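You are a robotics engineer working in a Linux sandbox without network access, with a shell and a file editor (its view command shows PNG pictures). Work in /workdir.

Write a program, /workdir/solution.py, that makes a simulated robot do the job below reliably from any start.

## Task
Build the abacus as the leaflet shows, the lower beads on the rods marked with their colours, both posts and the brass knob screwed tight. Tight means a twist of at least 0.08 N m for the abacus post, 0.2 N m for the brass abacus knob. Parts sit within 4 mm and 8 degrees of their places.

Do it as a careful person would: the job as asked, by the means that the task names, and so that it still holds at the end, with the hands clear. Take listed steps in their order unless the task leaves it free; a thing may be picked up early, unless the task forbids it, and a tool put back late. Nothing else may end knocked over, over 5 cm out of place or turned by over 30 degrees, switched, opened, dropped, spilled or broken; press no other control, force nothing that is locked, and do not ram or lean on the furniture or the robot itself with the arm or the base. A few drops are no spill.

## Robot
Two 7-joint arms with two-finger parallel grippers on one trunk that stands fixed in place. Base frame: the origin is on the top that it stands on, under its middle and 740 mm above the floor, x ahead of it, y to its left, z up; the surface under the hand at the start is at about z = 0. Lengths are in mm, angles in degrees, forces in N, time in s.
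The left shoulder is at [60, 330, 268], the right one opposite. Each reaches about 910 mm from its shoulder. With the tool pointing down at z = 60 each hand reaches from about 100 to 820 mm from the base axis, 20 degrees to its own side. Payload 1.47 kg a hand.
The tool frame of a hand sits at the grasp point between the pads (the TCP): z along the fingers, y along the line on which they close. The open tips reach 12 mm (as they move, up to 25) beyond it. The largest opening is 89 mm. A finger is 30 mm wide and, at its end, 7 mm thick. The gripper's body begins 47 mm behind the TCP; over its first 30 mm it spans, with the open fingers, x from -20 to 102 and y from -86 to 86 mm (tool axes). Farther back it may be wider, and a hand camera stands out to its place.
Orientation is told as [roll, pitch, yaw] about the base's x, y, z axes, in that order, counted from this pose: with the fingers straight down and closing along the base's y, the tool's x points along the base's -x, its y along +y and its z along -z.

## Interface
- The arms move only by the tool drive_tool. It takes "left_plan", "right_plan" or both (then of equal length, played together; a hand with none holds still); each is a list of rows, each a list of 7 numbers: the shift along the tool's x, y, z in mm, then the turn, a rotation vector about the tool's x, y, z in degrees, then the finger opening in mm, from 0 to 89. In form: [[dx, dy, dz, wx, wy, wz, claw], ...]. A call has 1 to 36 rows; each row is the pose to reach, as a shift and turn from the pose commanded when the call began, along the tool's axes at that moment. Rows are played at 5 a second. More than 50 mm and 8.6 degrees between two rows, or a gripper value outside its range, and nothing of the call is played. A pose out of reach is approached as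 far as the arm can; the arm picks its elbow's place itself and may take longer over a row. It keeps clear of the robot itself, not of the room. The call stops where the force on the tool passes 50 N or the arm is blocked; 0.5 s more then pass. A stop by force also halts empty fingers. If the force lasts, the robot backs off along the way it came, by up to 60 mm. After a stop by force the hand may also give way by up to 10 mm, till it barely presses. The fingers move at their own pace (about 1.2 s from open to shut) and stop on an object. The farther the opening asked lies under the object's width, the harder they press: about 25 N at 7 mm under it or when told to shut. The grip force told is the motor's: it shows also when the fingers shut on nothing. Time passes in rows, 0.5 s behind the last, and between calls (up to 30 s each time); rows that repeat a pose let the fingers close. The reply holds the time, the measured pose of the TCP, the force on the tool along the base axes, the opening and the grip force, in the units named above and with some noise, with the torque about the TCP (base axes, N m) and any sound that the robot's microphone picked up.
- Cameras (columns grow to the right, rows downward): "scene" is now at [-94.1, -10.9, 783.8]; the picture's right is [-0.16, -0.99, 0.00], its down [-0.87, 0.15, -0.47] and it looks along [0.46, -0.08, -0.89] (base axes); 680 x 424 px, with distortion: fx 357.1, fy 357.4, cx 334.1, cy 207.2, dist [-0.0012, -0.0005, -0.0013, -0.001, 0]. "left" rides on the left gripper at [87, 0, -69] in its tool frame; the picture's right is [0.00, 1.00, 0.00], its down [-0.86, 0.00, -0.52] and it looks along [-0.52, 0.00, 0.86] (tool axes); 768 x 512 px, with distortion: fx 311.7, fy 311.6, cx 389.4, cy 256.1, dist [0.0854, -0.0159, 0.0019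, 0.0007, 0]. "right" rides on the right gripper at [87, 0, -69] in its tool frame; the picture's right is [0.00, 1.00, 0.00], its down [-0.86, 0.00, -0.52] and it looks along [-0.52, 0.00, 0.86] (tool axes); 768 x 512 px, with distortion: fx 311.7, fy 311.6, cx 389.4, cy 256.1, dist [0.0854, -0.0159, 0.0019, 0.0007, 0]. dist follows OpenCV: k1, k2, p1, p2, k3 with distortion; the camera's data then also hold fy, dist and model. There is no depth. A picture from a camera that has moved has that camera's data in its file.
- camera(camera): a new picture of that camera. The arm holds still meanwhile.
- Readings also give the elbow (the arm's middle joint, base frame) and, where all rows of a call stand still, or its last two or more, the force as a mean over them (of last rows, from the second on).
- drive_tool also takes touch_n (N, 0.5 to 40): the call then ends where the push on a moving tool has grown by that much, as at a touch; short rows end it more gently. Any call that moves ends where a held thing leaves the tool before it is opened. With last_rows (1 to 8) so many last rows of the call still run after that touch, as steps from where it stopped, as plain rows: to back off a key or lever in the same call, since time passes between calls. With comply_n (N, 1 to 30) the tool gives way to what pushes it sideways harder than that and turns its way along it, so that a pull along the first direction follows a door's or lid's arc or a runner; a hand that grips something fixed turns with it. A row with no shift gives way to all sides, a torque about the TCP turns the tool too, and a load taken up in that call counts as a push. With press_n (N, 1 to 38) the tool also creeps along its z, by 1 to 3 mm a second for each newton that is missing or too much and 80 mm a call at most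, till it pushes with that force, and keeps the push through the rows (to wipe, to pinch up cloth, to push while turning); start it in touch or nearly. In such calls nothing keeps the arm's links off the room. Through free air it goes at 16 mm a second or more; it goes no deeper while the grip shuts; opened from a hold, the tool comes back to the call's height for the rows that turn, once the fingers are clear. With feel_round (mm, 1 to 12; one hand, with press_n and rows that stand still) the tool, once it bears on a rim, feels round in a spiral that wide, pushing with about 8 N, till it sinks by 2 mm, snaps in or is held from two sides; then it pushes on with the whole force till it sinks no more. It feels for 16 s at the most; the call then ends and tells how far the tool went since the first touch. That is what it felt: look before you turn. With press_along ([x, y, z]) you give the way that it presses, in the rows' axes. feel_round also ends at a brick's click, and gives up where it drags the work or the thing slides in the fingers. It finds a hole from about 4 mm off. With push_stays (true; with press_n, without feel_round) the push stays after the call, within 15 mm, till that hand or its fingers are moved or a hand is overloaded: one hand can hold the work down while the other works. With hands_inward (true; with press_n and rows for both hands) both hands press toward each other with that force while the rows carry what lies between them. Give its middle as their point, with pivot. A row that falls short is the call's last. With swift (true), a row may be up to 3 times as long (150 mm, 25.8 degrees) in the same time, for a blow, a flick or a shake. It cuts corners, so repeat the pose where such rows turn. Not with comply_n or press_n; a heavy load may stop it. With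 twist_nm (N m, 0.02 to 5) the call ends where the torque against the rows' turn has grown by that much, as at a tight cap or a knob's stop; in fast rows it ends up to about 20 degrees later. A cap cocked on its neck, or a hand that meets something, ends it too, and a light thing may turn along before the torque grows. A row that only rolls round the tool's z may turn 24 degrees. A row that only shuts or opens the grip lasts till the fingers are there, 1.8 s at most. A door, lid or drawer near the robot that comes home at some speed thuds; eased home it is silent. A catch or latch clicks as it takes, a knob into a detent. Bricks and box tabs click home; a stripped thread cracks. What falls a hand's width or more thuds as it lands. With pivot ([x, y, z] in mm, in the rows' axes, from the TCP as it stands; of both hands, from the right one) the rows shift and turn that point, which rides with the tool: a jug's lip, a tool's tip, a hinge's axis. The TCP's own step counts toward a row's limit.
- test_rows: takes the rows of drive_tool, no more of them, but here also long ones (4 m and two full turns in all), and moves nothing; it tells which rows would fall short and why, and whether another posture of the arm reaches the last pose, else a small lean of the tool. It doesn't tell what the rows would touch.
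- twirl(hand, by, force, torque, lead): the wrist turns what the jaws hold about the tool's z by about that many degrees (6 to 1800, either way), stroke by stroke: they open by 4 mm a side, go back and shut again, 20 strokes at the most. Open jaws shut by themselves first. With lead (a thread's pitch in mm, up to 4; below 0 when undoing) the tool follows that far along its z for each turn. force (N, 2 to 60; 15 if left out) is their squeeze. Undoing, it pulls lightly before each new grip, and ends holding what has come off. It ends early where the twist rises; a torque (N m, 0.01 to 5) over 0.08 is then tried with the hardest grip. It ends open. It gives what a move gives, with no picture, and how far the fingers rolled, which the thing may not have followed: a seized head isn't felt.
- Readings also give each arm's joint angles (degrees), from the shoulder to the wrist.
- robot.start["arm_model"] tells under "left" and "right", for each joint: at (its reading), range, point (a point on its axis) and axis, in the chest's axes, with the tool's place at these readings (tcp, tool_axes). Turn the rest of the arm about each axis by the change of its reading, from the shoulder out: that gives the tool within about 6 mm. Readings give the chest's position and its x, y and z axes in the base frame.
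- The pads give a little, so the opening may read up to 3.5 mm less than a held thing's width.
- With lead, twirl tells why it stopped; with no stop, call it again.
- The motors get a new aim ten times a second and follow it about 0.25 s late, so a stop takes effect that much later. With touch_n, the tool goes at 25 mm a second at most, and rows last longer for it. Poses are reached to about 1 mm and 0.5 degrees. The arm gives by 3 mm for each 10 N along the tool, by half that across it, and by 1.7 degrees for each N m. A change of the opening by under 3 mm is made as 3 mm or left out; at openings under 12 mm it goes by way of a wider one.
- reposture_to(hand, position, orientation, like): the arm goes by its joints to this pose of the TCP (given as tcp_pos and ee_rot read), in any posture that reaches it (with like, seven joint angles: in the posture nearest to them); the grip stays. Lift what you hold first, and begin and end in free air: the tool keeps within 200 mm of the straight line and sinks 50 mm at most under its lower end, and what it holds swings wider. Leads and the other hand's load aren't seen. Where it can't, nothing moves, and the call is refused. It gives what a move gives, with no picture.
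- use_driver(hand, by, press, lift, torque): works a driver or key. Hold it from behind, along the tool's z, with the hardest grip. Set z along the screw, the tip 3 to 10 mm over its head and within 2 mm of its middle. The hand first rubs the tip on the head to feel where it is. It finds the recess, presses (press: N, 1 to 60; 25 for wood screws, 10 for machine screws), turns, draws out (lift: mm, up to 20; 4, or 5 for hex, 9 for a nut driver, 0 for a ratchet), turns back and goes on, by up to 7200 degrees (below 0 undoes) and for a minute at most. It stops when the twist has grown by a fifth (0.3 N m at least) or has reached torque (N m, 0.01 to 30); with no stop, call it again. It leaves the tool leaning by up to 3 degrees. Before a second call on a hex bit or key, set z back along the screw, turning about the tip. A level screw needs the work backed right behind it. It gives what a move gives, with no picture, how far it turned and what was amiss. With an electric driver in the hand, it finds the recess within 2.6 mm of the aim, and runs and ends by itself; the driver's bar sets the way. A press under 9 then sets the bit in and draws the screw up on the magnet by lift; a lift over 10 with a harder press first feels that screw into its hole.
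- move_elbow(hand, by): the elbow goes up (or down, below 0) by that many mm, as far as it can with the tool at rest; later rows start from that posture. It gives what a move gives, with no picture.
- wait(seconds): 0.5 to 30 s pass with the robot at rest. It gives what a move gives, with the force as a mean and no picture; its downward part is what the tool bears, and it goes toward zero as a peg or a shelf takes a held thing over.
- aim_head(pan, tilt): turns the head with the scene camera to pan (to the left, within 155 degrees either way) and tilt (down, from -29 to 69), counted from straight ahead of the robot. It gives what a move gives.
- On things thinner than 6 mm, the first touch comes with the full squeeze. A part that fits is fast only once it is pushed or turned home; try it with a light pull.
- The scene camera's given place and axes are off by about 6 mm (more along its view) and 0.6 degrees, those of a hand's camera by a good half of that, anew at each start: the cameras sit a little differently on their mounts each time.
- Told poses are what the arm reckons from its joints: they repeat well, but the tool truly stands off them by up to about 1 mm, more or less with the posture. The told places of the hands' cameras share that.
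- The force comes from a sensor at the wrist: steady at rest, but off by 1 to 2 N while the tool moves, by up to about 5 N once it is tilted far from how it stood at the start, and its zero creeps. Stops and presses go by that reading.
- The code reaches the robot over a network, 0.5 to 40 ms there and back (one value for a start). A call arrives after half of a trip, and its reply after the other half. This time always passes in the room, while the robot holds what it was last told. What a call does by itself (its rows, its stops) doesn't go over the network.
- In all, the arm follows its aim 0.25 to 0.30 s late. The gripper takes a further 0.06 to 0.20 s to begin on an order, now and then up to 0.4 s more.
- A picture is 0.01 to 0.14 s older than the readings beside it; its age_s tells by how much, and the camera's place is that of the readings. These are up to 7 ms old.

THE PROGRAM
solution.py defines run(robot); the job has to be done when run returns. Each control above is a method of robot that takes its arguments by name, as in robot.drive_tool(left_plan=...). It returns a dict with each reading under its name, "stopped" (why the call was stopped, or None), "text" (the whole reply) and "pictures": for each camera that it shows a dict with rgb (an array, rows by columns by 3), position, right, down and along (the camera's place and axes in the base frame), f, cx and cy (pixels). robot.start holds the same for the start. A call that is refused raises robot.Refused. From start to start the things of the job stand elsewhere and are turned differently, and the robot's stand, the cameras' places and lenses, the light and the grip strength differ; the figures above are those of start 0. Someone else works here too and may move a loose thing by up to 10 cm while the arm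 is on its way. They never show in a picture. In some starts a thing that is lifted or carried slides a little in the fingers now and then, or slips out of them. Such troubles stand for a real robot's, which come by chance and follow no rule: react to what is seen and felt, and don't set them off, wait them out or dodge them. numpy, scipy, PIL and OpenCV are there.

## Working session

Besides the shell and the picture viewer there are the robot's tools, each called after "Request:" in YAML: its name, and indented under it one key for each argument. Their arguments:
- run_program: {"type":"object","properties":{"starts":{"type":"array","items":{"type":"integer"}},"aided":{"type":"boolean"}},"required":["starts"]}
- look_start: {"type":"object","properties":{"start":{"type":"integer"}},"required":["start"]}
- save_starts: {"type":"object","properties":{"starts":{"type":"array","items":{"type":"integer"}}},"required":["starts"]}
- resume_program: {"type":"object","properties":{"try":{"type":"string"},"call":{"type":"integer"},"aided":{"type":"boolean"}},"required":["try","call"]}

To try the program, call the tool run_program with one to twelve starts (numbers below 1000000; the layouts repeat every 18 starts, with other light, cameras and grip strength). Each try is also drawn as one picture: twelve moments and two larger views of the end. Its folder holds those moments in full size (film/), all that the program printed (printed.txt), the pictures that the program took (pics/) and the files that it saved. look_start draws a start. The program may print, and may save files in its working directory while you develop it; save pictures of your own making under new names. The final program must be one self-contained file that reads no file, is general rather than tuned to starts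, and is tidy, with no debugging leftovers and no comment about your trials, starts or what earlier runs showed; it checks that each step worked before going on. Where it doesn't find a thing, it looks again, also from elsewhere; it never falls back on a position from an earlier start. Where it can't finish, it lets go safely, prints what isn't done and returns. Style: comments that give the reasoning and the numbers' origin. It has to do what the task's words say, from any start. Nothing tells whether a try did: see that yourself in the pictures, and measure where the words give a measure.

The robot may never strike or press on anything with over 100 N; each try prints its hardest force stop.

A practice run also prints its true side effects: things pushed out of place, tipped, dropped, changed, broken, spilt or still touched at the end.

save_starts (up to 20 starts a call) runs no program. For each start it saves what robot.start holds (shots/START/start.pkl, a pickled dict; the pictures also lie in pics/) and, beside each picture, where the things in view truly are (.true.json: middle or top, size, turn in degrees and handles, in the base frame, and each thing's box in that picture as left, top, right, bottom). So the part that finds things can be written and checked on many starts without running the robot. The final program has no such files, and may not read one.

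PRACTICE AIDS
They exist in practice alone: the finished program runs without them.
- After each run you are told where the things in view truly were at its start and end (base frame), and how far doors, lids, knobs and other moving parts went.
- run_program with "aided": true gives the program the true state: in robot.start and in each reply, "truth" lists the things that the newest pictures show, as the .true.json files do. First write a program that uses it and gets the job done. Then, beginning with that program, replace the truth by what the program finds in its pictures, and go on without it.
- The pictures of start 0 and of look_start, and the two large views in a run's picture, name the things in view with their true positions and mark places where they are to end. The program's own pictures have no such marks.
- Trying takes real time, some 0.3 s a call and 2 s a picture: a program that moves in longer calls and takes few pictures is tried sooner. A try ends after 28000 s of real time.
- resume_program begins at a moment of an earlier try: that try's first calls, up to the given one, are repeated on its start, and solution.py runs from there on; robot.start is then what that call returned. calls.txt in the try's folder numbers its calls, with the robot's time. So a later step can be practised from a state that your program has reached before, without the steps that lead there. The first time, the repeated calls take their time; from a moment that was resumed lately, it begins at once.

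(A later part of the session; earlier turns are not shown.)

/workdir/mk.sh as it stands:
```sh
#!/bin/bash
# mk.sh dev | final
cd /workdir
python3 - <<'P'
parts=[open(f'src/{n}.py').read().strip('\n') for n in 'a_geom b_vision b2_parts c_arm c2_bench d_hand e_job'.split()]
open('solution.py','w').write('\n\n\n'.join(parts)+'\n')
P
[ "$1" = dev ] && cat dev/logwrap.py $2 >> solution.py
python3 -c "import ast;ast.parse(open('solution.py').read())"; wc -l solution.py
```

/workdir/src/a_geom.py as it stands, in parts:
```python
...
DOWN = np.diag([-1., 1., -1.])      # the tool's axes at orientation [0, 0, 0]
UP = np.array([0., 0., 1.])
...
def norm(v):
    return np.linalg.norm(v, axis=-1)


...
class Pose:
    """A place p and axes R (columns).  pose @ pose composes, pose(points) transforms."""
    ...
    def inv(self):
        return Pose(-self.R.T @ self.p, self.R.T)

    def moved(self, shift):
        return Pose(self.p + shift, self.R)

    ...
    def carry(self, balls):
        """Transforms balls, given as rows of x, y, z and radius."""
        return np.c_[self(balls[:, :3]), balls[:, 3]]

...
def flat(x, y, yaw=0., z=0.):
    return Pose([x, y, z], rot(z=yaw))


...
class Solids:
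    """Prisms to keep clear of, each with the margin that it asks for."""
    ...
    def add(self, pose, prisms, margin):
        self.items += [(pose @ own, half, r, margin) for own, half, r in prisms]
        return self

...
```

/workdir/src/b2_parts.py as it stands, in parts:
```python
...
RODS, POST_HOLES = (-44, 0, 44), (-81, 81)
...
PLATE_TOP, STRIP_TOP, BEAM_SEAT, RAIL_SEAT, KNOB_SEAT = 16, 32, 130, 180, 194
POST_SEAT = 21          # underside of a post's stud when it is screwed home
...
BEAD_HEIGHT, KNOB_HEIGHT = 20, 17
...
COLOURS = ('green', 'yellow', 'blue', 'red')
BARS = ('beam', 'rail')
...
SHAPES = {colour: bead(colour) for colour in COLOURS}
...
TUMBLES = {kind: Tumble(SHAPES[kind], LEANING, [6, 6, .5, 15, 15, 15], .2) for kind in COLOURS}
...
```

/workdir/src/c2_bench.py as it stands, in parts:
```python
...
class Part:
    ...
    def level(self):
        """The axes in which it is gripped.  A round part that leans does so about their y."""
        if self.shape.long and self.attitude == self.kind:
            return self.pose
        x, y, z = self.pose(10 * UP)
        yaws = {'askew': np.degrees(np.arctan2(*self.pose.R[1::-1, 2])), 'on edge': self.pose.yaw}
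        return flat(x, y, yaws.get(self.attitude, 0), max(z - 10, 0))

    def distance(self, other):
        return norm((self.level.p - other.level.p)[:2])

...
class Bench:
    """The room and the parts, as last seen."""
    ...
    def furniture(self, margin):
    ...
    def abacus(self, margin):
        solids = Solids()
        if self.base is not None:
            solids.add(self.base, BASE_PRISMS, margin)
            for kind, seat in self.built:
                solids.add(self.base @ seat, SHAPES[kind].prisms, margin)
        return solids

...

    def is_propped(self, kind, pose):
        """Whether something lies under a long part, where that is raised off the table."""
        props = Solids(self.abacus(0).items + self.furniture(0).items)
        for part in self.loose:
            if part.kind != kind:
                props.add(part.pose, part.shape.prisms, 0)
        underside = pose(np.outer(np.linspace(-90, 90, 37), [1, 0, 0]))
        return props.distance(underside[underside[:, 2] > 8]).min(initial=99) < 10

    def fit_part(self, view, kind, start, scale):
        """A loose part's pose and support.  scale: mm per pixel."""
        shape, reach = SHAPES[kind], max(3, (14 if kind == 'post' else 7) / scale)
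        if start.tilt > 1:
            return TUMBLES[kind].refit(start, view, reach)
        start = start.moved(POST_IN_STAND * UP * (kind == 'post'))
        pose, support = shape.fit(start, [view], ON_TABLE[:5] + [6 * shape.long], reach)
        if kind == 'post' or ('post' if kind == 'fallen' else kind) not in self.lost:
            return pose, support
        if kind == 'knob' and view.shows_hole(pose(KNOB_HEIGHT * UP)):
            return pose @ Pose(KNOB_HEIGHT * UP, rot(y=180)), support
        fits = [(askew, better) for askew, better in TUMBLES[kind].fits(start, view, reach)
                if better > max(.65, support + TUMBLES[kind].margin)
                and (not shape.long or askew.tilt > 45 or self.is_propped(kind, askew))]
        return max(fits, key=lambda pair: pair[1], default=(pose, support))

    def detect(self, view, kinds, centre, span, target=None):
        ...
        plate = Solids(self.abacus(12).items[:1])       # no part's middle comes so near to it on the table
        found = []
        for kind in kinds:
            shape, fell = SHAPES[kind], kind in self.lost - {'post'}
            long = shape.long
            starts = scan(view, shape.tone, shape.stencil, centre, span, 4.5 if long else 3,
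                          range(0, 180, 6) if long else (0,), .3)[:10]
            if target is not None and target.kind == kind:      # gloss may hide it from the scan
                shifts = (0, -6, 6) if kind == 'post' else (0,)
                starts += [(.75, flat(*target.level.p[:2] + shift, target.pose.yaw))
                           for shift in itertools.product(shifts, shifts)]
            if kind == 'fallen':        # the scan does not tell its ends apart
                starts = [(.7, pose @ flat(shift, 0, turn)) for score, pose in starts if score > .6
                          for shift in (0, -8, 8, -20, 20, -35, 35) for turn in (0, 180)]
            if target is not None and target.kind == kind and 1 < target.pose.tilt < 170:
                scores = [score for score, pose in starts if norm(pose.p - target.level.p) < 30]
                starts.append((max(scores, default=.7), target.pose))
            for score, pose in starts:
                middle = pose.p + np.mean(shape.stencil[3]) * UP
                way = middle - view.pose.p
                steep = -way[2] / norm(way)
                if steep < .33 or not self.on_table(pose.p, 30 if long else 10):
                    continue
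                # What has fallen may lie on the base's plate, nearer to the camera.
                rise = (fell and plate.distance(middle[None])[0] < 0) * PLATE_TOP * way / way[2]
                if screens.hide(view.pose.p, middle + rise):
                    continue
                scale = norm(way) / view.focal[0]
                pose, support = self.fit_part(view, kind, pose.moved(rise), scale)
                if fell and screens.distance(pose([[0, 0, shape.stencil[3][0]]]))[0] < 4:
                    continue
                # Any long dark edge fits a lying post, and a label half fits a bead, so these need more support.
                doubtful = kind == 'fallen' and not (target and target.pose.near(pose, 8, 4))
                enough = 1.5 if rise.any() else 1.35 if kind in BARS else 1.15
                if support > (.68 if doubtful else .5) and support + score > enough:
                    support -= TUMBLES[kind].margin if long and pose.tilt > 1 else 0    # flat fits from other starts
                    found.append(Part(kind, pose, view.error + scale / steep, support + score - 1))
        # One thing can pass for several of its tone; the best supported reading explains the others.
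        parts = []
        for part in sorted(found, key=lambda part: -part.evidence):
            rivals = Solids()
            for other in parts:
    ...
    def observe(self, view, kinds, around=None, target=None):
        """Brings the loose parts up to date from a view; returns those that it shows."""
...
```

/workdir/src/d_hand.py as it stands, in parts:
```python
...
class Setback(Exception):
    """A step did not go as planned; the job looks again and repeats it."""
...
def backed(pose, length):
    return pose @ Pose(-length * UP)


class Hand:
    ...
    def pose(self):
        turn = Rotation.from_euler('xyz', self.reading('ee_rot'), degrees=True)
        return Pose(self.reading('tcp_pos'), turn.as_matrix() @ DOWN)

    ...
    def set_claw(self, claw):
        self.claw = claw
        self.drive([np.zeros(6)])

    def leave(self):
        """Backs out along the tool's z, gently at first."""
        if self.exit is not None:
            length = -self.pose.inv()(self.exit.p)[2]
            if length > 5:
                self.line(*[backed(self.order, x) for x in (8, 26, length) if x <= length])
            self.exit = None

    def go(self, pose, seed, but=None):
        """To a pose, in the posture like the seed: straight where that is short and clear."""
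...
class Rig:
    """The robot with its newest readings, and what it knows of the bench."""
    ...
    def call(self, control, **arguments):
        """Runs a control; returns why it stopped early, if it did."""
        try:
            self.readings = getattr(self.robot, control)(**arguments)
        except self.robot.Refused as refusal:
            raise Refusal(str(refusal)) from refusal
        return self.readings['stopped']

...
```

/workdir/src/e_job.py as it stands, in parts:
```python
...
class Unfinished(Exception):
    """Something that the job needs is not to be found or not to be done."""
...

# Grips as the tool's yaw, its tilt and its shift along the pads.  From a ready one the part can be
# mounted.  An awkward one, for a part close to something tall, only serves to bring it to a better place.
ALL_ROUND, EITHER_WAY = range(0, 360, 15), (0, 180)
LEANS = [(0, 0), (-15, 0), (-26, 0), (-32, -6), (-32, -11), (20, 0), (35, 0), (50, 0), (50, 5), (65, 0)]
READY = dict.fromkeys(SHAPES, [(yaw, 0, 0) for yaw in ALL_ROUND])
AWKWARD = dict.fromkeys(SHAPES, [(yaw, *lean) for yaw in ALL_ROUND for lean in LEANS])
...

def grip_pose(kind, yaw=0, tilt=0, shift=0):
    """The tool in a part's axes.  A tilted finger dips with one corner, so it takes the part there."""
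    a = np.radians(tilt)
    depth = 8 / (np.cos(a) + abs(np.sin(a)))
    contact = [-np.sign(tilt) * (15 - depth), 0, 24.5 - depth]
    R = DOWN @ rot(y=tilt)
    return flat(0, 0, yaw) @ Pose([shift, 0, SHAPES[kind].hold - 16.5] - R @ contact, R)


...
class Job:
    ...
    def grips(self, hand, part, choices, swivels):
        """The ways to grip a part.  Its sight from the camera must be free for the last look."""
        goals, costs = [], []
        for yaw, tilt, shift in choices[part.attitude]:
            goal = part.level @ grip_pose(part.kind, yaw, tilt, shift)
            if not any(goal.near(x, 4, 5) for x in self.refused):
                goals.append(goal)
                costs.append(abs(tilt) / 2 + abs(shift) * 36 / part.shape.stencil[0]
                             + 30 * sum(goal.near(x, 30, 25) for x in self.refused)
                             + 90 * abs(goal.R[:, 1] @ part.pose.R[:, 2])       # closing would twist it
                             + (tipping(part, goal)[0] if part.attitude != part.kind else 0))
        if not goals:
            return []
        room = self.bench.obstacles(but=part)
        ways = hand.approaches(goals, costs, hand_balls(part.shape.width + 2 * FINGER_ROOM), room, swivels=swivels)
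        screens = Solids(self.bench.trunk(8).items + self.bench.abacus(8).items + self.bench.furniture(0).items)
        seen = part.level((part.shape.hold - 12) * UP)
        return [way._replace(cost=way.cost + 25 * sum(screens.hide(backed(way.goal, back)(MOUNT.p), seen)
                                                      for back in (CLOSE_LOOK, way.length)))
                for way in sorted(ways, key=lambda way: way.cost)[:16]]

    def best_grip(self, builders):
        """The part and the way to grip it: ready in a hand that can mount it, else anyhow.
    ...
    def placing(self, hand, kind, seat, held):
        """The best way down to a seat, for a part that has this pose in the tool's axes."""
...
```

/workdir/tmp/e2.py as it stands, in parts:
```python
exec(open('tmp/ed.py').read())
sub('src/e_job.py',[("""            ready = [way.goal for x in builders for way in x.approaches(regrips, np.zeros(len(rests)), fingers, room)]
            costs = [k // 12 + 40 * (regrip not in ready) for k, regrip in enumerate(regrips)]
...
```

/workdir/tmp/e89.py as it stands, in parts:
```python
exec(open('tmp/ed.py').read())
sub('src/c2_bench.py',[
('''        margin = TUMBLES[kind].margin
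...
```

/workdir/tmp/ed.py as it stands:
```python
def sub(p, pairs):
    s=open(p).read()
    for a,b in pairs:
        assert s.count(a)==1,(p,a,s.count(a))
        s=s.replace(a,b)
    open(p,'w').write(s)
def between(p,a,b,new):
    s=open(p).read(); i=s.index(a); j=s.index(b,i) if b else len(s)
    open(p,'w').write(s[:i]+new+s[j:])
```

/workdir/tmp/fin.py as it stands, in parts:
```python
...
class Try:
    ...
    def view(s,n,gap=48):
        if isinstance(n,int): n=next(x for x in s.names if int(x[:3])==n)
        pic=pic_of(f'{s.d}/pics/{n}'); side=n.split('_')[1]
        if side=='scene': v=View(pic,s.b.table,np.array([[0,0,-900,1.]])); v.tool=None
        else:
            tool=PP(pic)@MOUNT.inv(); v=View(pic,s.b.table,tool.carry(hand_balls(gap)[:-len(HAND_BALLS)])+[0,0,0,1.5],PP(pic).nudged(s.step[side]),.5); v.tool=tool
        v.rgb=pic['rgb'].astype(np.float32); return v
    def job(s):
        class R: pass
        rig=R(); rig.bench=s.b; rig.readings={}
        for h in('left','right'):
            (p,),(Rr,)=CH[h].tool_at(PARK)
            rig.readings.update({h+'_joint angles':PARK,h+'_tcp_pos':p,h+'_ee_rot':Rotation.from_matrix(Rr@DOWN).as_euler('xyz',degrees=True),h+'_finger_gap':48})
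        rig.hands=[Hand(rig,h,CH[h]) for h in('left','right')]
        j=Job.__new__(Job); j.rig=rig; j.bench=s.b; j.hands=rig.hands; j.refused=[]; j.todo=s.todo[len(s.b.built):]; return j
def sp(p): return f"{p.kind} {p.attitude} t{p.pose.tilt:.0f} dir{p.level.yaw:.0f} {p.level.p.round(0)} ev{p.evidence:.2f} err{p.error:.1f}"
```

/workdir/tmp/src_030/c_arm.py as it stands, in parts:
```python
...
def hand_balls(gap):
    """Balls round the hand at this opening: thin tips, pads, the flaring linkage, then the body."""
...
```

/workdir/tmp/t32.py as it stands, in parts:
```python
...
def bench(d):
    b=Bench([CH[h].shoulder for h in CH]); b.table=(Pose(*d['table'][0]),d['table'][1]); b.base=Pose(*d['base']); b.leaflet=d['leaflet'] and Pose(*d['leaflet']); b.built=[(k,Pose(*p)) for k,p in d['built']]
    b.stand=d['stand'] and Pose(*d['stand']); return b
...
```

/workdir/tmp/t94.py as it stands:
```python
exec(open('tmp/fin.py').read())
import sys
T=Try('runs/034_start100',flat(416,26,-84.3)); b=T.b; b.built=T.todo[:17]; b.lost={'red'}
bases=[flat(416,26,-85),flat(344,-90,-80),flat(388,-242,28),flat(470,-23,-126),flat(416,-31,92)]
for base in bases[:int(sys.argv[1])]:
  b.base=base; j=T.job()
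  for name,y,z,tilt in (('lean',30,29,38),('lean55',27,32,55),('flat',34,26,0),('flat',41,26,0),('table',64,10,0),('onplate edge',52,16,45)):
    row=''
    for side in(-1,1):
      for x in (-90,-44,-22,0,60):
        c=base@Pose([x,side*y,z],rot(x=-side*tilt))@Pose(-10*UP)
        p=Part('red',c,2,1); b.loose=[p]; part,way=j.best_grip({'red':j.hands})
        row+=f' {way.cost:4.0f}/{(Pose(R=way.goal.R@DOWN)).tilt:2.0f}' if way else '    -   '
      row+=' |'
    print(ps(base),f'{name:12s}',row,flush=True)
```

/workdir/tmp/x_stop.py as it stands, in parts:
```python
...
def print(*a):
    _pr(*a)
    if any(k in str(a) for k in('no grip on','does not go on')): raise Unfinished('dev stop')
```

```bash
cd /workdir; cat > tmp/t95.py <<'E'
exec(open('tmp/fin.py').read())
b=Bench([CH[h].shoulder for h in('left','right')]); b.base=Pose()
todo=[('post',flat(x,0,z=POST_SEAT)) for x in POST_HOLES]
for c,x in zip(COLOURS,RODS): todo+=[(c,flat(x,0,z=STRIP_TOP+k*BEAD_HEIGHT)) for k in range(4)]
todo+=[('beam',flat(0,0,z=BEAM_SEAT))]+[('red',flat(x,0,z=BEAM_SEAT+12)) for x in RODS]
b.built=todo[:17]; room=b.abacus(3); hb=hand_balls(50)
def gap(goal):
    g=[]
    for back in (0,30,60,120):
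        c=backed(goal,back).carry(hb); g.append(min((room.distance(c[:,:3])-c[:,3]).min(), (c[:,2]-c[:,3]*np.where(c[:,3]>10,1.2,1)).min()+3))
    return min(g)
cases=[(x,y,z) for x in(-62,-44,-22) for y,z in((-30,29),(-27,32),(-24,34),(-33,26))]
print(' '*30,*[f'{x},{y}' for x,y,z in cases])
for tilt in(-15,-20,-26,-32,-38,-44,50,65):
  for shift in(0,-6,-11,-16,-20) if tilt<0 else (0,6,11,16):
    for sink in(0,3,6):
        g0=grip_pose('red',0,tilt,shift).moved(-sink*UP); pad=g0.inv()([0,0,10])
        if abs(pad[0])>11.5 or pad[2]>24.6: continue
        r=[max(gap(flat(x,y,yaw,z-10)@g0) for yaw in(90,-90)) for x,y,z in cases]
        if max(r)>-1: print(f'{tilt:4d}{shift:4d}{sink:2d} pad {pad[0]:5.1f} {pad[2]:5.1f}     ',*[f'{x:7.1f}' for x in r])
E
time python3 tmp/t95.py
```

```text
                               -62,-30 -62,-27 -62,-24 -62,-33 -44,-30 -44,-27 -44,-24 -44,-33 -22,-30 -22,-27 -22,-24 -22,-33
 -20 -11 0 pad  -1.6  22.0         -5.1    -7.9   -10.7    -2.2    -5.6    -8.5   -11.4    -2.7    -3.7    -6.4    -9.0    -0.9
 -20 -16 0 pad  -6.3  23.7         -0.3    -3.2    -6.0     2.6    -0.8    -3.7    -6.6     2.2     1.0    -1.8    -4.6     3.8
 -20 -16 3 pad  -7.3  20.9         -0.3    -3.2    -6.0     0.8    -0.8    -3.7    -6.6     0.8     1.0    -1.8    -4.6     0.8
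 -20 -16 6 pad  -8.3  18.1         -0.3    -3.2    -6.0    -2.1    -0.8    -3.7    -6.6    -2.1    -0.2    -1.8    -4.6    -2.1
 -20 -20 3 pad -11.1  22.3          3.6     0.7    -2.2     2.3     3.1     0.2    -2.7     2.3     4.0     1.9    -0.9     2.3
 -26  -6 0 pad   3.6  21.1         -4.3    -6.8    -9.1    -1.7    -1.5    -3.6    -5.5    -0.6    -6.1    -8.8   -11.5    -3.2
 -26 -11 0 pad  -0.9  23.3          0.1    -2.6    -5.2     2.0     2.5     0.1    -2.2     2.0    -1.3    -4.2    -7.0     1.6
 -26 -11 3 pad  -2.2  20.6          0.1    -2.6    -5.2    -1.0     1.2     0.1    -2.2    -1.0    -1.3    -4.2    -7.0    -1.0
 -26 -16 3 pad  -6.7  22.8          2.5     1.9    -0.8     1.5     2.5     4.2     1.7     1.5     2.5     0.6    -2.3     1.5
 -26 -16 6 pad  -8.0  20.1         -0.3     1.9    -0.8    -1.5    -0.3     1.9     1.3    -1.5    -0.3     0.6    -2.3    -1.5
 -26 -20 3 pad -10.3  24.6          4.5     5.6     2.8     2.8     4.5     5.6     5.0     2.8     4.5     4.5     1.6     2.8
 -32  -6 0 pad   4.1  21.9         -3.5    -6.0    -8.4    -0.8    -0.7    -2.9    -4.9     1.3    -5.2    -8.0   -10.7    -2.3
 -32  -6 3 pad   2.5  19.3         -3.5    -6.0    -8.4    -1.0    -0.8    -2.9    -4.9    -1.0    -5.2    -8.0   -10.7    -2.3
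 -32 -11 0 pad  -0.1  24.5          1.0    -1.7    -4.3     2.0     3.3     0.8    -1.5     2.0    -0.4    -3.3    -6.1     2.0
 -32 -11 3 pad  -1.7  22.0          1.0    -1.7    -4.3    -1.0     2.0     0.8    -1.5    -1.0    -0.4    -3.3    -6.1    -1.0
 -32 -11 6 pad  -3.3  19.4         -1.0    -1.7    -4.3    -3.9    -1.0     0.5    -1.5    -3.9    -1.0    -3.3    -6.1    -3.9
 -32 -16 6 pad  -7.6  22.1         -0.4     2.0     0.1    -0.9    -0.4     2.0     2.5    -0.9    -0.4     1.5    -1.4    -0.9
 -32 -20 6 pad -10.9  24.2          2.2     2.8     3.7     0.9     2.2     2.8     4.0     0.9     2.2     2.8     2.5     0.9
 -38  -6 0 pad   4.6  22.5         -2.4    -5.0    -7.5     0.2     0.2    -2.1    -4.2     1.9    -4.0    -6.9    -9.6    -1.2
 -38  -6 3 pad   2.7  20.1         -2.4    -5.0    -7.5    -1.1     0.2    -2.1    -4.2    -1.1    -4.0    -6.9    -9.6    -1.2
 -38 -11 3 pad  -1.2  23.2          1.9    -0.7    -3.3    -1.0     1.9     1.8    -0.6    -1.0     0.8    -2.1    -5.0    -1.0
 -38 -11 6 pad  -3.1  20.8         -1.1    -0.7    -3.3    -4.0    -1.1     1.8    -0.6    -4.0    -1.1    -2.1    -5.0    -4.0
 -38 -16 6 pad  -7.0  23.9         -0.5     1.9     1.2    -0.4    -0.5     1.9     3.5    -0.4    -0.5     1.9    -0.2    -0.4
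 -44  -6 0 pad   5.0  23.0         -1.2    -3.8    -6.3     1.5     1.3    -1.0    -3.2     1.8    -2.7    -5.5    -8.3     0.2
 -44  -6 3 pad   2.9  20.9         -1.2    -3.8    -6.3    -1.2     1.3    -1.0    -3.2    -1.2    -2.7    -5.5    -8.3    -1.2
 -44 -11 3 pad  -0.7  24.3          1.8     0.6    -2.1    -1.2     1.8     3.0     0.5    -1.2     1.8    -0.8    -3.6    -1.2
 -44 -11 6 pad  -2.7  22.2         -1.2     0.6    -2.1    -4.1    -1.2     1.8     0.5    -4.1    -1.2    -0.8    -3.6    -4.1
  50   6 0 pad  -5.5  23.4         -0.5    -2.9    -5.0     1.6    -4.6    -7.3    -9.6    -1.6    -1.2    -4.0    -6.8     1.6
  50   6 3 pad  -3.2  21.5         -0.5    -3.2    -5.7    -1.4    -4.6    -7.6   -10.4    -1.6    -1.2    -4.0    -6.8    -1.4
  50  11 6 pad   2.3  23.4         -1.4     1.3    -1.4    -4.4    -1.4    -2.6    -5.6    -4.4    -1.4     0.8    -2.1    -4.4
  65   0 0 pad  -9.0  18.5         -1.2    -3.8    -6.3     0.9     1.4    -1.0    -3.2     0.9    -2.7    -5.5    -7.1     0.2
  65   0 3 pad  -6.3  17.2         -1.2    -3.8    -6.3    -2.1     0.9    -1.0    -3.2    -2.1    -2.7    -5.5    -8.3    -2.1
  65   0 6 pad  -3.5  15.9         -2.1    -3.8    -6.3    -5.1    -2.1    -1.0    -3.2    -5.1    -2.7    -5.5    -8.3    -5.1
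  65   6 0 pad  -6.4  23.9          3.9     1.6    -1.2     0.9     3.9     3.8     1.4     0.9     3.1     0.2    -2.7     0.9
  65   6 3 pad  -3.7  22.7          0.9     1.6    -1.2    -2.1     0.9     3.8     1.4    -2.1     0.9     0.2    -2.7    -2.1
  65   6 6 pad  -1.0  21.4         -2.1     0.9    -1.2    -5.1    -2.1     0.9     1.4    -5.1    -2.1     0.2    -2.7    -5.1
real	0m8.920s
user	0m9.022s
sys	0m0.060s
```

```bash
cd /workdir; cp -r src tmp/src_034; cat > tmp/e3.py <<'E'
exec(open('tmp/ed.py').read())
sub('src/e_job.py',[("""# Grips as the tool's yaw, its tilt and its shift along the pads.  From a ready one the part can be
# mounted.  An awkward one, for a part close to something tall, only serves to bring it to a better place.
""","""# Grips as the tool's yaw, its tilt, its shift along the pads and how far it sinks.  From a ready one the part
# can be mounted.  An awkward one, for a part close to something tall, only serves to bring it to a better place.
"""),
("""LEANS = [(0, 0), (-15, 0), (-26, 0), (-32, -6), (-32, -11), (20, 0), (35, 0), (50, 0), (50, 5), (65, 0)]
""","""LEANS = [(0, 0), (-15, 0), (-26, 0), (-32, -6), (-32, -11), (20, 0), (35, 0), (50, 0), (50, 5), (65, 0),
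         (65, 6), (-26, -17, 3), (-20, -19, 2)]     # these three reach a bead that lies against the mounted ones
"""),
("def grip_pose(kind, yaw=0, tilt=0, shift=0):","def grip_pose(kind, yaw=0, tilt=0, shift=0, sink=0):"),
("SHAPES[kind].hold - 16.5] - R @ contact","SHAPES[kind].hold - 16.5 - sink] - R @ contact"),
("""        for yaw, tilt, shift in choices[part.attitude]:
            goal = part.level @ grip_pose(part.kind, yaw, tilt, shift)
""","""        for grip in choices[part.attitude]:
            goal, (tilt, shift) = part.level @ grip_pose(part.kind, *grip), grip[1:3]
""")])
between('src/c2_bench.py',"    def is_propped(","    def fit_part(",'''    def can_lie(self, kind, pose):
        """No part lies within the base, and where a long one is raised off the table, something lies under it."""
        props = Solids(self.abacus(0).items + self.furniture(0).items)
        if props.distance(pose([SHAPES[kind].stencil[3][0] * UP]))[0] < 6:
            return False
        for part in self.loose:
            if part.kind != kind:
                props.add(part.pose, part.shape.prisms, 0)
        underside = pose(np.outer(np.linspace(-90, 90, 37), [1, 0, 0]))
        return (not SHAPES[kind].long or pose.tilt > 45
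                or props.distance(underside[underside[:, 2] > 8]).min(initial=99) < 10)

''')
sub('src/c2_bench.py',[("""                if better > max(.65, support + TUMBLES[kind].margin)
                and (not shape.long or askew.tilt > 45 or self.is_propped(kind, askew))]
""","""                if better > max(.65, support + TUMBLES[kind].margin) and self.can_lie(kind, askew)]
"""),
("""                shifts = (0, -6, 6) if kind == 'post' else (0,)
                starts += [(.75, flat(*target.level.p[:2] + shift, target.pose.yaw))
""","""                shifts = (0, -6, 6) if kind == 'post' else (0,)
                height = PLATE_TOP * (fell and plate.distance(target.level([10 * UP]) * [1, 1, 0])[0] < -8)
                starts += [(.75, flat(*target.level.p[:2] + shift, target.pose.yaw, height))
"""),
("""                rise = (fell and plate.distance(middle[None])[0] < 0) * PLATE_TOP * way / way[2]
""","""                on_plate = fell and plate.distance(pose.p[None] * [1, 1, 0])[0] < 0
                rise = on_plate * (PLATE_TOP - pose.p[2]) * way / way[2]
"""),
("enough = 1.5 if rise.any() else","enough = 1.5 if on_plate else")])
E
python3 tmp/e3.py; sed -n '/def detect/,/return parts/p' src/c2_bench.py
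```

```text
    def detect(self, view, kinds, centre, span, target=None):
        """The loose parts in a view, from a coarse scan that an outline fit then has to bear out."""
        screens = Solids(self.trunk(0).items + self.furniture(0).items + self.abacus(2).items[:2]
                         + self.abacus(2).items[len(BASE_PRISMS):])
        plate = Solids(self.abacus(12).items[:1])       # no part's middle comes so near to it on the table
        found = []
        for kind in kinds:
            shape, fell = SHAPES[kind], kind in self.lost - {'post'}
            long = shape.long
            starts = scan(view, shape.tone, shape.stencil, centre, span, 4.5 if long else 3,
                          range(0, 180, 6) if long else (0,), .3)[:10]
            if target is not None and target.kind == kind:      # gloss may hide it from the scan
                shifts = (0, -6, 6) if kind == 'post' else (0,)
                height = PLATE_TOP * (fell and plate.distance(target.level([10 * UP]) * [1, 1, 0])[0] < -8)
                starts += [(.75, flat(*target.level.p[:2] + shift, target.pose.yaw, height))
                           for shift in itertools.product(shifts, shifts)]
            if kind == 'fallen':        # the scan does not tell its ends apart
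                starts = [(.7, pose @ flat(shift, 0, turn)) for score, pose in starts if score > .6
                          for shift in (0, -8, 8, -20, 20, -35, 35) for turn in (0, 180)]
            if target is not None and target.kind == kind and 1 < target.pose.tilt < 170:
                scores = [score for score, pose in starts if norm(pose.p - target.level.p) < 30]
                starts.append((max(scores, default=.7), target.pose))
            for score, pose in starts:
                middle = pose.p + np.mean(shape.stencil[3]) * UP
                way = middle - view.pose.p
                steep = -way[2] / norm(way)
                if steep < .33 or not self.on_table(pose.p, 30 if long else 10):
                    continue
                # What has fallen may lie on the base's plate, nearer to the camera.
                on_plate = fell and plate.distance(pose.p[None] * [1, 1, 0])[0] < 0
                rise = on_plate * (PLATE_TOP - pose.p[2]) * way / way[2]
                if screens.hide(view.pose.p, middle + rise):
                    continue
                scale = norm(way) / view.focal[0]
                pose, support = self.fit_part(view, kind, pose.moved(rise), scale)
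                if fell and screens.distance(pose([[0, 0, shape.stencil[3][0]]]))[0] < 4:
                    continue
                # Any long dark edge fits a lying post, and a label half fits a bead, so these need more support.
                doubtful = kind == 'fallen' and not (target and target.pose.near(pose, 8, 4))
                enough = 1.5 if on_plate else 1.35 if kind in BARS else 1.15
                if support > (.68 if doubtful else .5) and support + score > enough:
                    support -= TUMBLES[kind].margin if long and pose.tilt > 1 else 0    # flat fits from other starts
                    found.append(Part(kind, pose, view.error + scale / steep, support + score - 1))
        # One thing can pass for several of its tone; the best supported reading explains the others.
        parts = []
        for part in sorted(found, key=lambda part: -part.evidence):
            rivals = Solids()
            for other in parts:
                if other.is_like(part):
                    rivals.add(other.pose, other.shape.prisms, 1)
            middle = part.pose.p + np.mean(part.shape.stencil[3]) * UP
            if not rivals.hide(view.pose.p, middle) and rivals.distance(part.pose.p[None])[0] > 5:
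                parts.append(part)
        return parts
```

```bash
cd /workdir; cat > tmp/e4.py <<'E'
exec(open('tmp/ed.py').read())
sub('src/c2_bench.py',[("plate.distance(target.level([10 * UP]) * [1, 1, 0])[0] < -8)","plate.distance(target.level.p[None])[0] < 0)"),
("plate.distance(pose.p[None] * [1, 1, 0])[0] < 0","plate.distance(middle[None])[0] < 0")])
E
python3 tmp/e4.py; cat > tmp/t96.py <<'E'
exec(open('tmp/fin.py').read())
T=Try('runs/034_start100',flat(416,26,-84.3)); b=T.b; b.built=T.todo[:17]; b.lost={'red'}; j=T.job()
for n in (609,616,619,645,649,668,675,678,704,717):
    v=T.view(n); tg=b.loose[0] if n==649 else None
    r=b.observe(v,['red'],np.array([384,50]),tg); part,way=j.best_grip({'red':j.hands})
    print(n,[sp(p) for p in r],len(b.loose),way and (way.hand.side,round(way.cost),way.length,way.goal.p,round(Pose(R=way.goal.R@DOWN).tilt)),flush=True)
E
python3 tmp/t96.py; sed -i "s/(('lean',30,29,38),('lean55',27,32,55),('flat',34,26,0),('flat',41,26,0),('table',64,10,0),('onplate edge',52,16,45))/(('lean',30,29,38),('lean55',27,32,55),('flat',30,26,0),('table',64,10,0))/" tmp/t94.py; python3 tmp/t94.py 3
```

```text
609 ['red red t0 dir0 [383.  50.  16.] ev0.77 err3.2'] 1 ('right', 53, np.float64(240.0), array([365.93,  49.77,  44.15]), 20)
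616 ['red red t0 dir0 [387.  49.  16.] ev1.31 err3.2'] 1 None
619 ['red red t0 dir0 [389.  53.  16.] ev1.93 err3.7'] 1 None
645 ['red red t0 dir0 [383.  53.  16.] ev2.71 err2.1'] 1 ('right', 52, np.float64(240.0), array([369.9 ,  53.01,  46.73]), 32)
649 ['red askew t39 dir-176 [382.  51.  21.] ev3.38 err2.1'] 1 ('right', 73, np.float64(240.0), array([365.07,  50.34,  48.87]), 26)
668 ['red askew t39 dir-176 [382.  51.  21.] ev4.15 err2.1'] 1 ('right', 73, np.float64(240.0), array([365.07,  50.34,  48.87]), 26)
675 [] 1 ('right', 73, np.float64(240.0), array([365.07,  50.34,  48.87]), 26)
678 ['red askew t39 dir-176 [382.  51.  21.] ev4.82 err2.1'] 1 ('right', 73, np.float64(240.0), array([365.07,  50.34,  48.87]), 26)
704 ['red red t0 dir0 [383.  53.  16.] ev5.59 err2.1'] 1 ('right', 52, np.float64(240.0), array([369.96,  53.01,  46.73]), 32)
717 ['red red t0 dir0 [383.  48.  16.] ev6.36 err2.0'] 1 ('right', 54, np.float64(240.0), array([366.3 ,  48.49,  44.15]), 20)
416.0,26.0,-85.0 lean            70/32   73/32   74/20   73/32   73/20 |   70/32   72/32   72/20   73/32   70/20 |
416.0,26.0,-85.0 lean55          72/20   73/26   78/20   74/26   72/20 |   70/20   71/26   76/26   72/26   70/20 |
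416.0,26.0,-85.0 flat            45/26   51/32   54/20   52/32   54/20 |   41/32   52/20   51/20   51/20   51/20 |
416.0,26.0,-85.0 table           36/20   40/20   41/20   41/20   41/20 |   43/20    -       -       -       -    |
344.0,-90.0,-80.0 lean            72/32   73/32   74/20   76/26   77/20 |   69/32   70/32   72/20   71/32   71/20 |
344.0,-90.0,-80.0 lean55          73/20   74/26   78/20   73/26   81/20 |   70/20   71/26   76/26   71/26   69/20 |
344.0,-90.0,-80.0 flat            42/32   51/32   53/20   53/20   59/20 |   40/32   49/32   52/20   48/32   50/20 |
344.0,-90.0,-80.0 table           38/20   41/20   40/20   44/20   53/20 |   35/20   38/20   38/20   38/20   39/20 |
388.0,-242.0,28.0 lean            73/32   74/32   75/20   73/32   73/20 |   74/32   75/32   76/20   74/32   73/20 |
388.0,-242.0,28.0 lean55          74/20   75/26   79/26   74/26   73/20 |   75/20   76/26   80/26   75/26   73/20 |
388.0,-242.0,28.0 flat            45/32   51/32   53/20   50/32   49/32 |   48/32   52/32   54/20   51/32   52/32 |
388.0,-242.0,28.0 table           39/20   39/20   39/20   39/20   38/20 |   40/20   41/20   40/20   40/20   39/20 |
```

```bash
cd /workdir; cat > tmp/e5.py <<'E'
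exec(open('tmp/ed.py').read())
sub('src/e_job.py',[("""        for grip in choices[part.attitude]:
            goal, (tilt, shift) = part.level @ grip_pose(part.kind, *grip), grip[1:3]
""","""        for yaw, tilt, shift, *sink in choices[part.attitude]:
            goal = part.level @ grip_pose(part.kind, yaw, tilt, shift, *sink)
"""),
("abs(tilt) / 2 + abs(shift) * 36 / part.shape.stencil[0]\n","abs(tilt) / 2 + abs(shift) * 36 / part.shape.stencil[0] + 8 * sum(sink)\n")])
E
python3 tmp/e5.py; cat > tmp/x_carry.py <<'E'

# dev only: parts are let go on purpose during the carry, to exercise the recovery
_S={'done':set()}
_aim=Job.aim
def _aim2(self,hand,kind,seat):
    rng=_S.setdefault('rng',np.random.default_rng(int(abs(self.bench.base.p[0]*100)))); n=len(self.bench.built)
    if n in _S['done']: return _aim(self,hand,kind,seat)
    _S['done'].add(n)
    if rng.random()>(.33 if kind in COLOURS else .5 if kind in('knob','rail') else .2): return _aim(self,hand,kind,seat)
    way=self.placing(hand,kind,seat,hand.held.upright); st=backed(way.goal,way.length)
    d=(hand.pose.p-st.p)*[1,1,0]; r=min(norm(d),rng.uniform(12,70) if rng.random()<.75 else rng.uniform(70,200))
    if kind in BARS: r=max(r,45)
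    hand.go(st.moved(d/norm(d)*r+rng.uniform(0,15)*UP),way.q)
    loc=self.bench.base.inv()(hand.pose.p).round(); w=hand.held.shape.width
    hand.set_claw(w+14); self.rig.call('wait',seconds=1); hand.set_claw(0); raise Setback(f'DEV DROP {kind} {n} at {loc[:2]}')
Job.aim=_aim2
_mount=Job.mount
def _mount2(self,kind,seat,afresh):
    try: return _mount(self,kind,seat,afresh)
    except Unfinished as e:
        print('FAIL',e,'pic',_N[0])
        if kind not in COLOURS or 'dev time' in str(e) or _S.get('failed'): raise
        _S['failed']=1
        k=max(i for i,(x,_) in enumerate(self.todo) if x==kind); self.todo.pop(k); self.refused=[]
        if self.todo: return _mount2(self,*self.todo[0],afresh)
Job.mount=_mount2
def _screw2(self,hand,kind,seat,_s=Job.screw):
    if kind=='knob': print('knob went on'); hand.set_claw(40); hand.held=None; hand.leave(); return
    return _s(self,hand,kind,seat)
Job.screw=_screw2
_gr=Job.grasp
def _gr2(self,part,way):
    loc=self.bench.base.inv()(part.level.p)
    if (part.kind in self.bench.lost or part.kind=='fallen') and (part.attitude!=part.kind or loc[2]>5 or part.kind=='fallen' or Pose(R=way.goal.R@DOWN).tilt>5):
        _bi.print(round(_RIG[0].readings['clock']),'grasp',part.attitude,round(part.pose.tilt),loc.round().astype(int),'lean',round(Pose(R=way.goal.R@DOWN).tilt),'pic',_N[0])
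    return _gr(self,part,way)
Job.grasp=_gr2
_call3=Rig.call
def _call4(self,control,**kw):
    if self.readings['clock']>2300 and not _S.get('end'): _S['end']=1; raise Unfinished('dev time')
    return _call3(self,control,**kw)
Rig.call=_call4
E
./mk.sh dev tmp/x_carry.py; awk 'length>120' src/*.py; python3 tmp/t96.py | head -5
```

```text
1981 solution.py
609 ['red red t0 dir0 [383.  50.  16.] ev0.77 err3.2'] 1 ('right', 69, np.float64(240.0), array([365.93,  49.77,  44.15]), 20)
616 ['red red t0 dir0 [387.  49.  16.] ev1.31 err3.2'] 1 None
619 ['red red t0 dir0 [389.  53.  16.] ev1.93 err3.7'] 1 None
645 ['red red t0 dir0 [383.  53.  16.] ev2.71 err2.1'] 1 ('right', 52, np.float64(240.0), array([369.9 ,  53.01,  46.73]), 32)
649 ['red askew t39 dir-176 [382.  51.  21.] ev3.38 err2.1'] 1 ('right', 76, np.float64(240.0), array([368.97,  50.58,  52.  ]), 32)
Traceback (most recent call last):
  File "/workdir/tmp/t96.py", line 6, in <module>
    print(n,[sp(p) for p in r],len(b.loose),way and (way.hand.side,round(way.cost),way.length,way.goal.p,round(Pose(R=way.goal.R@DOWN).tilt)),flush=True)
    ~~~~~^^^^^^^^^^^^^^^^^^^^^^^^^^^^^^^^^^^^^^^^^^^^^^^^^^^^^^^^^^^^^^^^^^^^^^^^^^^^^^^^^^^^^^^^^^^^^^^^^^^^^^^^^^^^^^^^^^^^^^^^^^^^^^^^^^^^^^^^^^^^^^^^
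BrokenPipeError: [Errno 32] Broken pipe
Exception ignored on flushing sys.stdout:
BrokenPipeError: [Errno 32] Broken pipe
```

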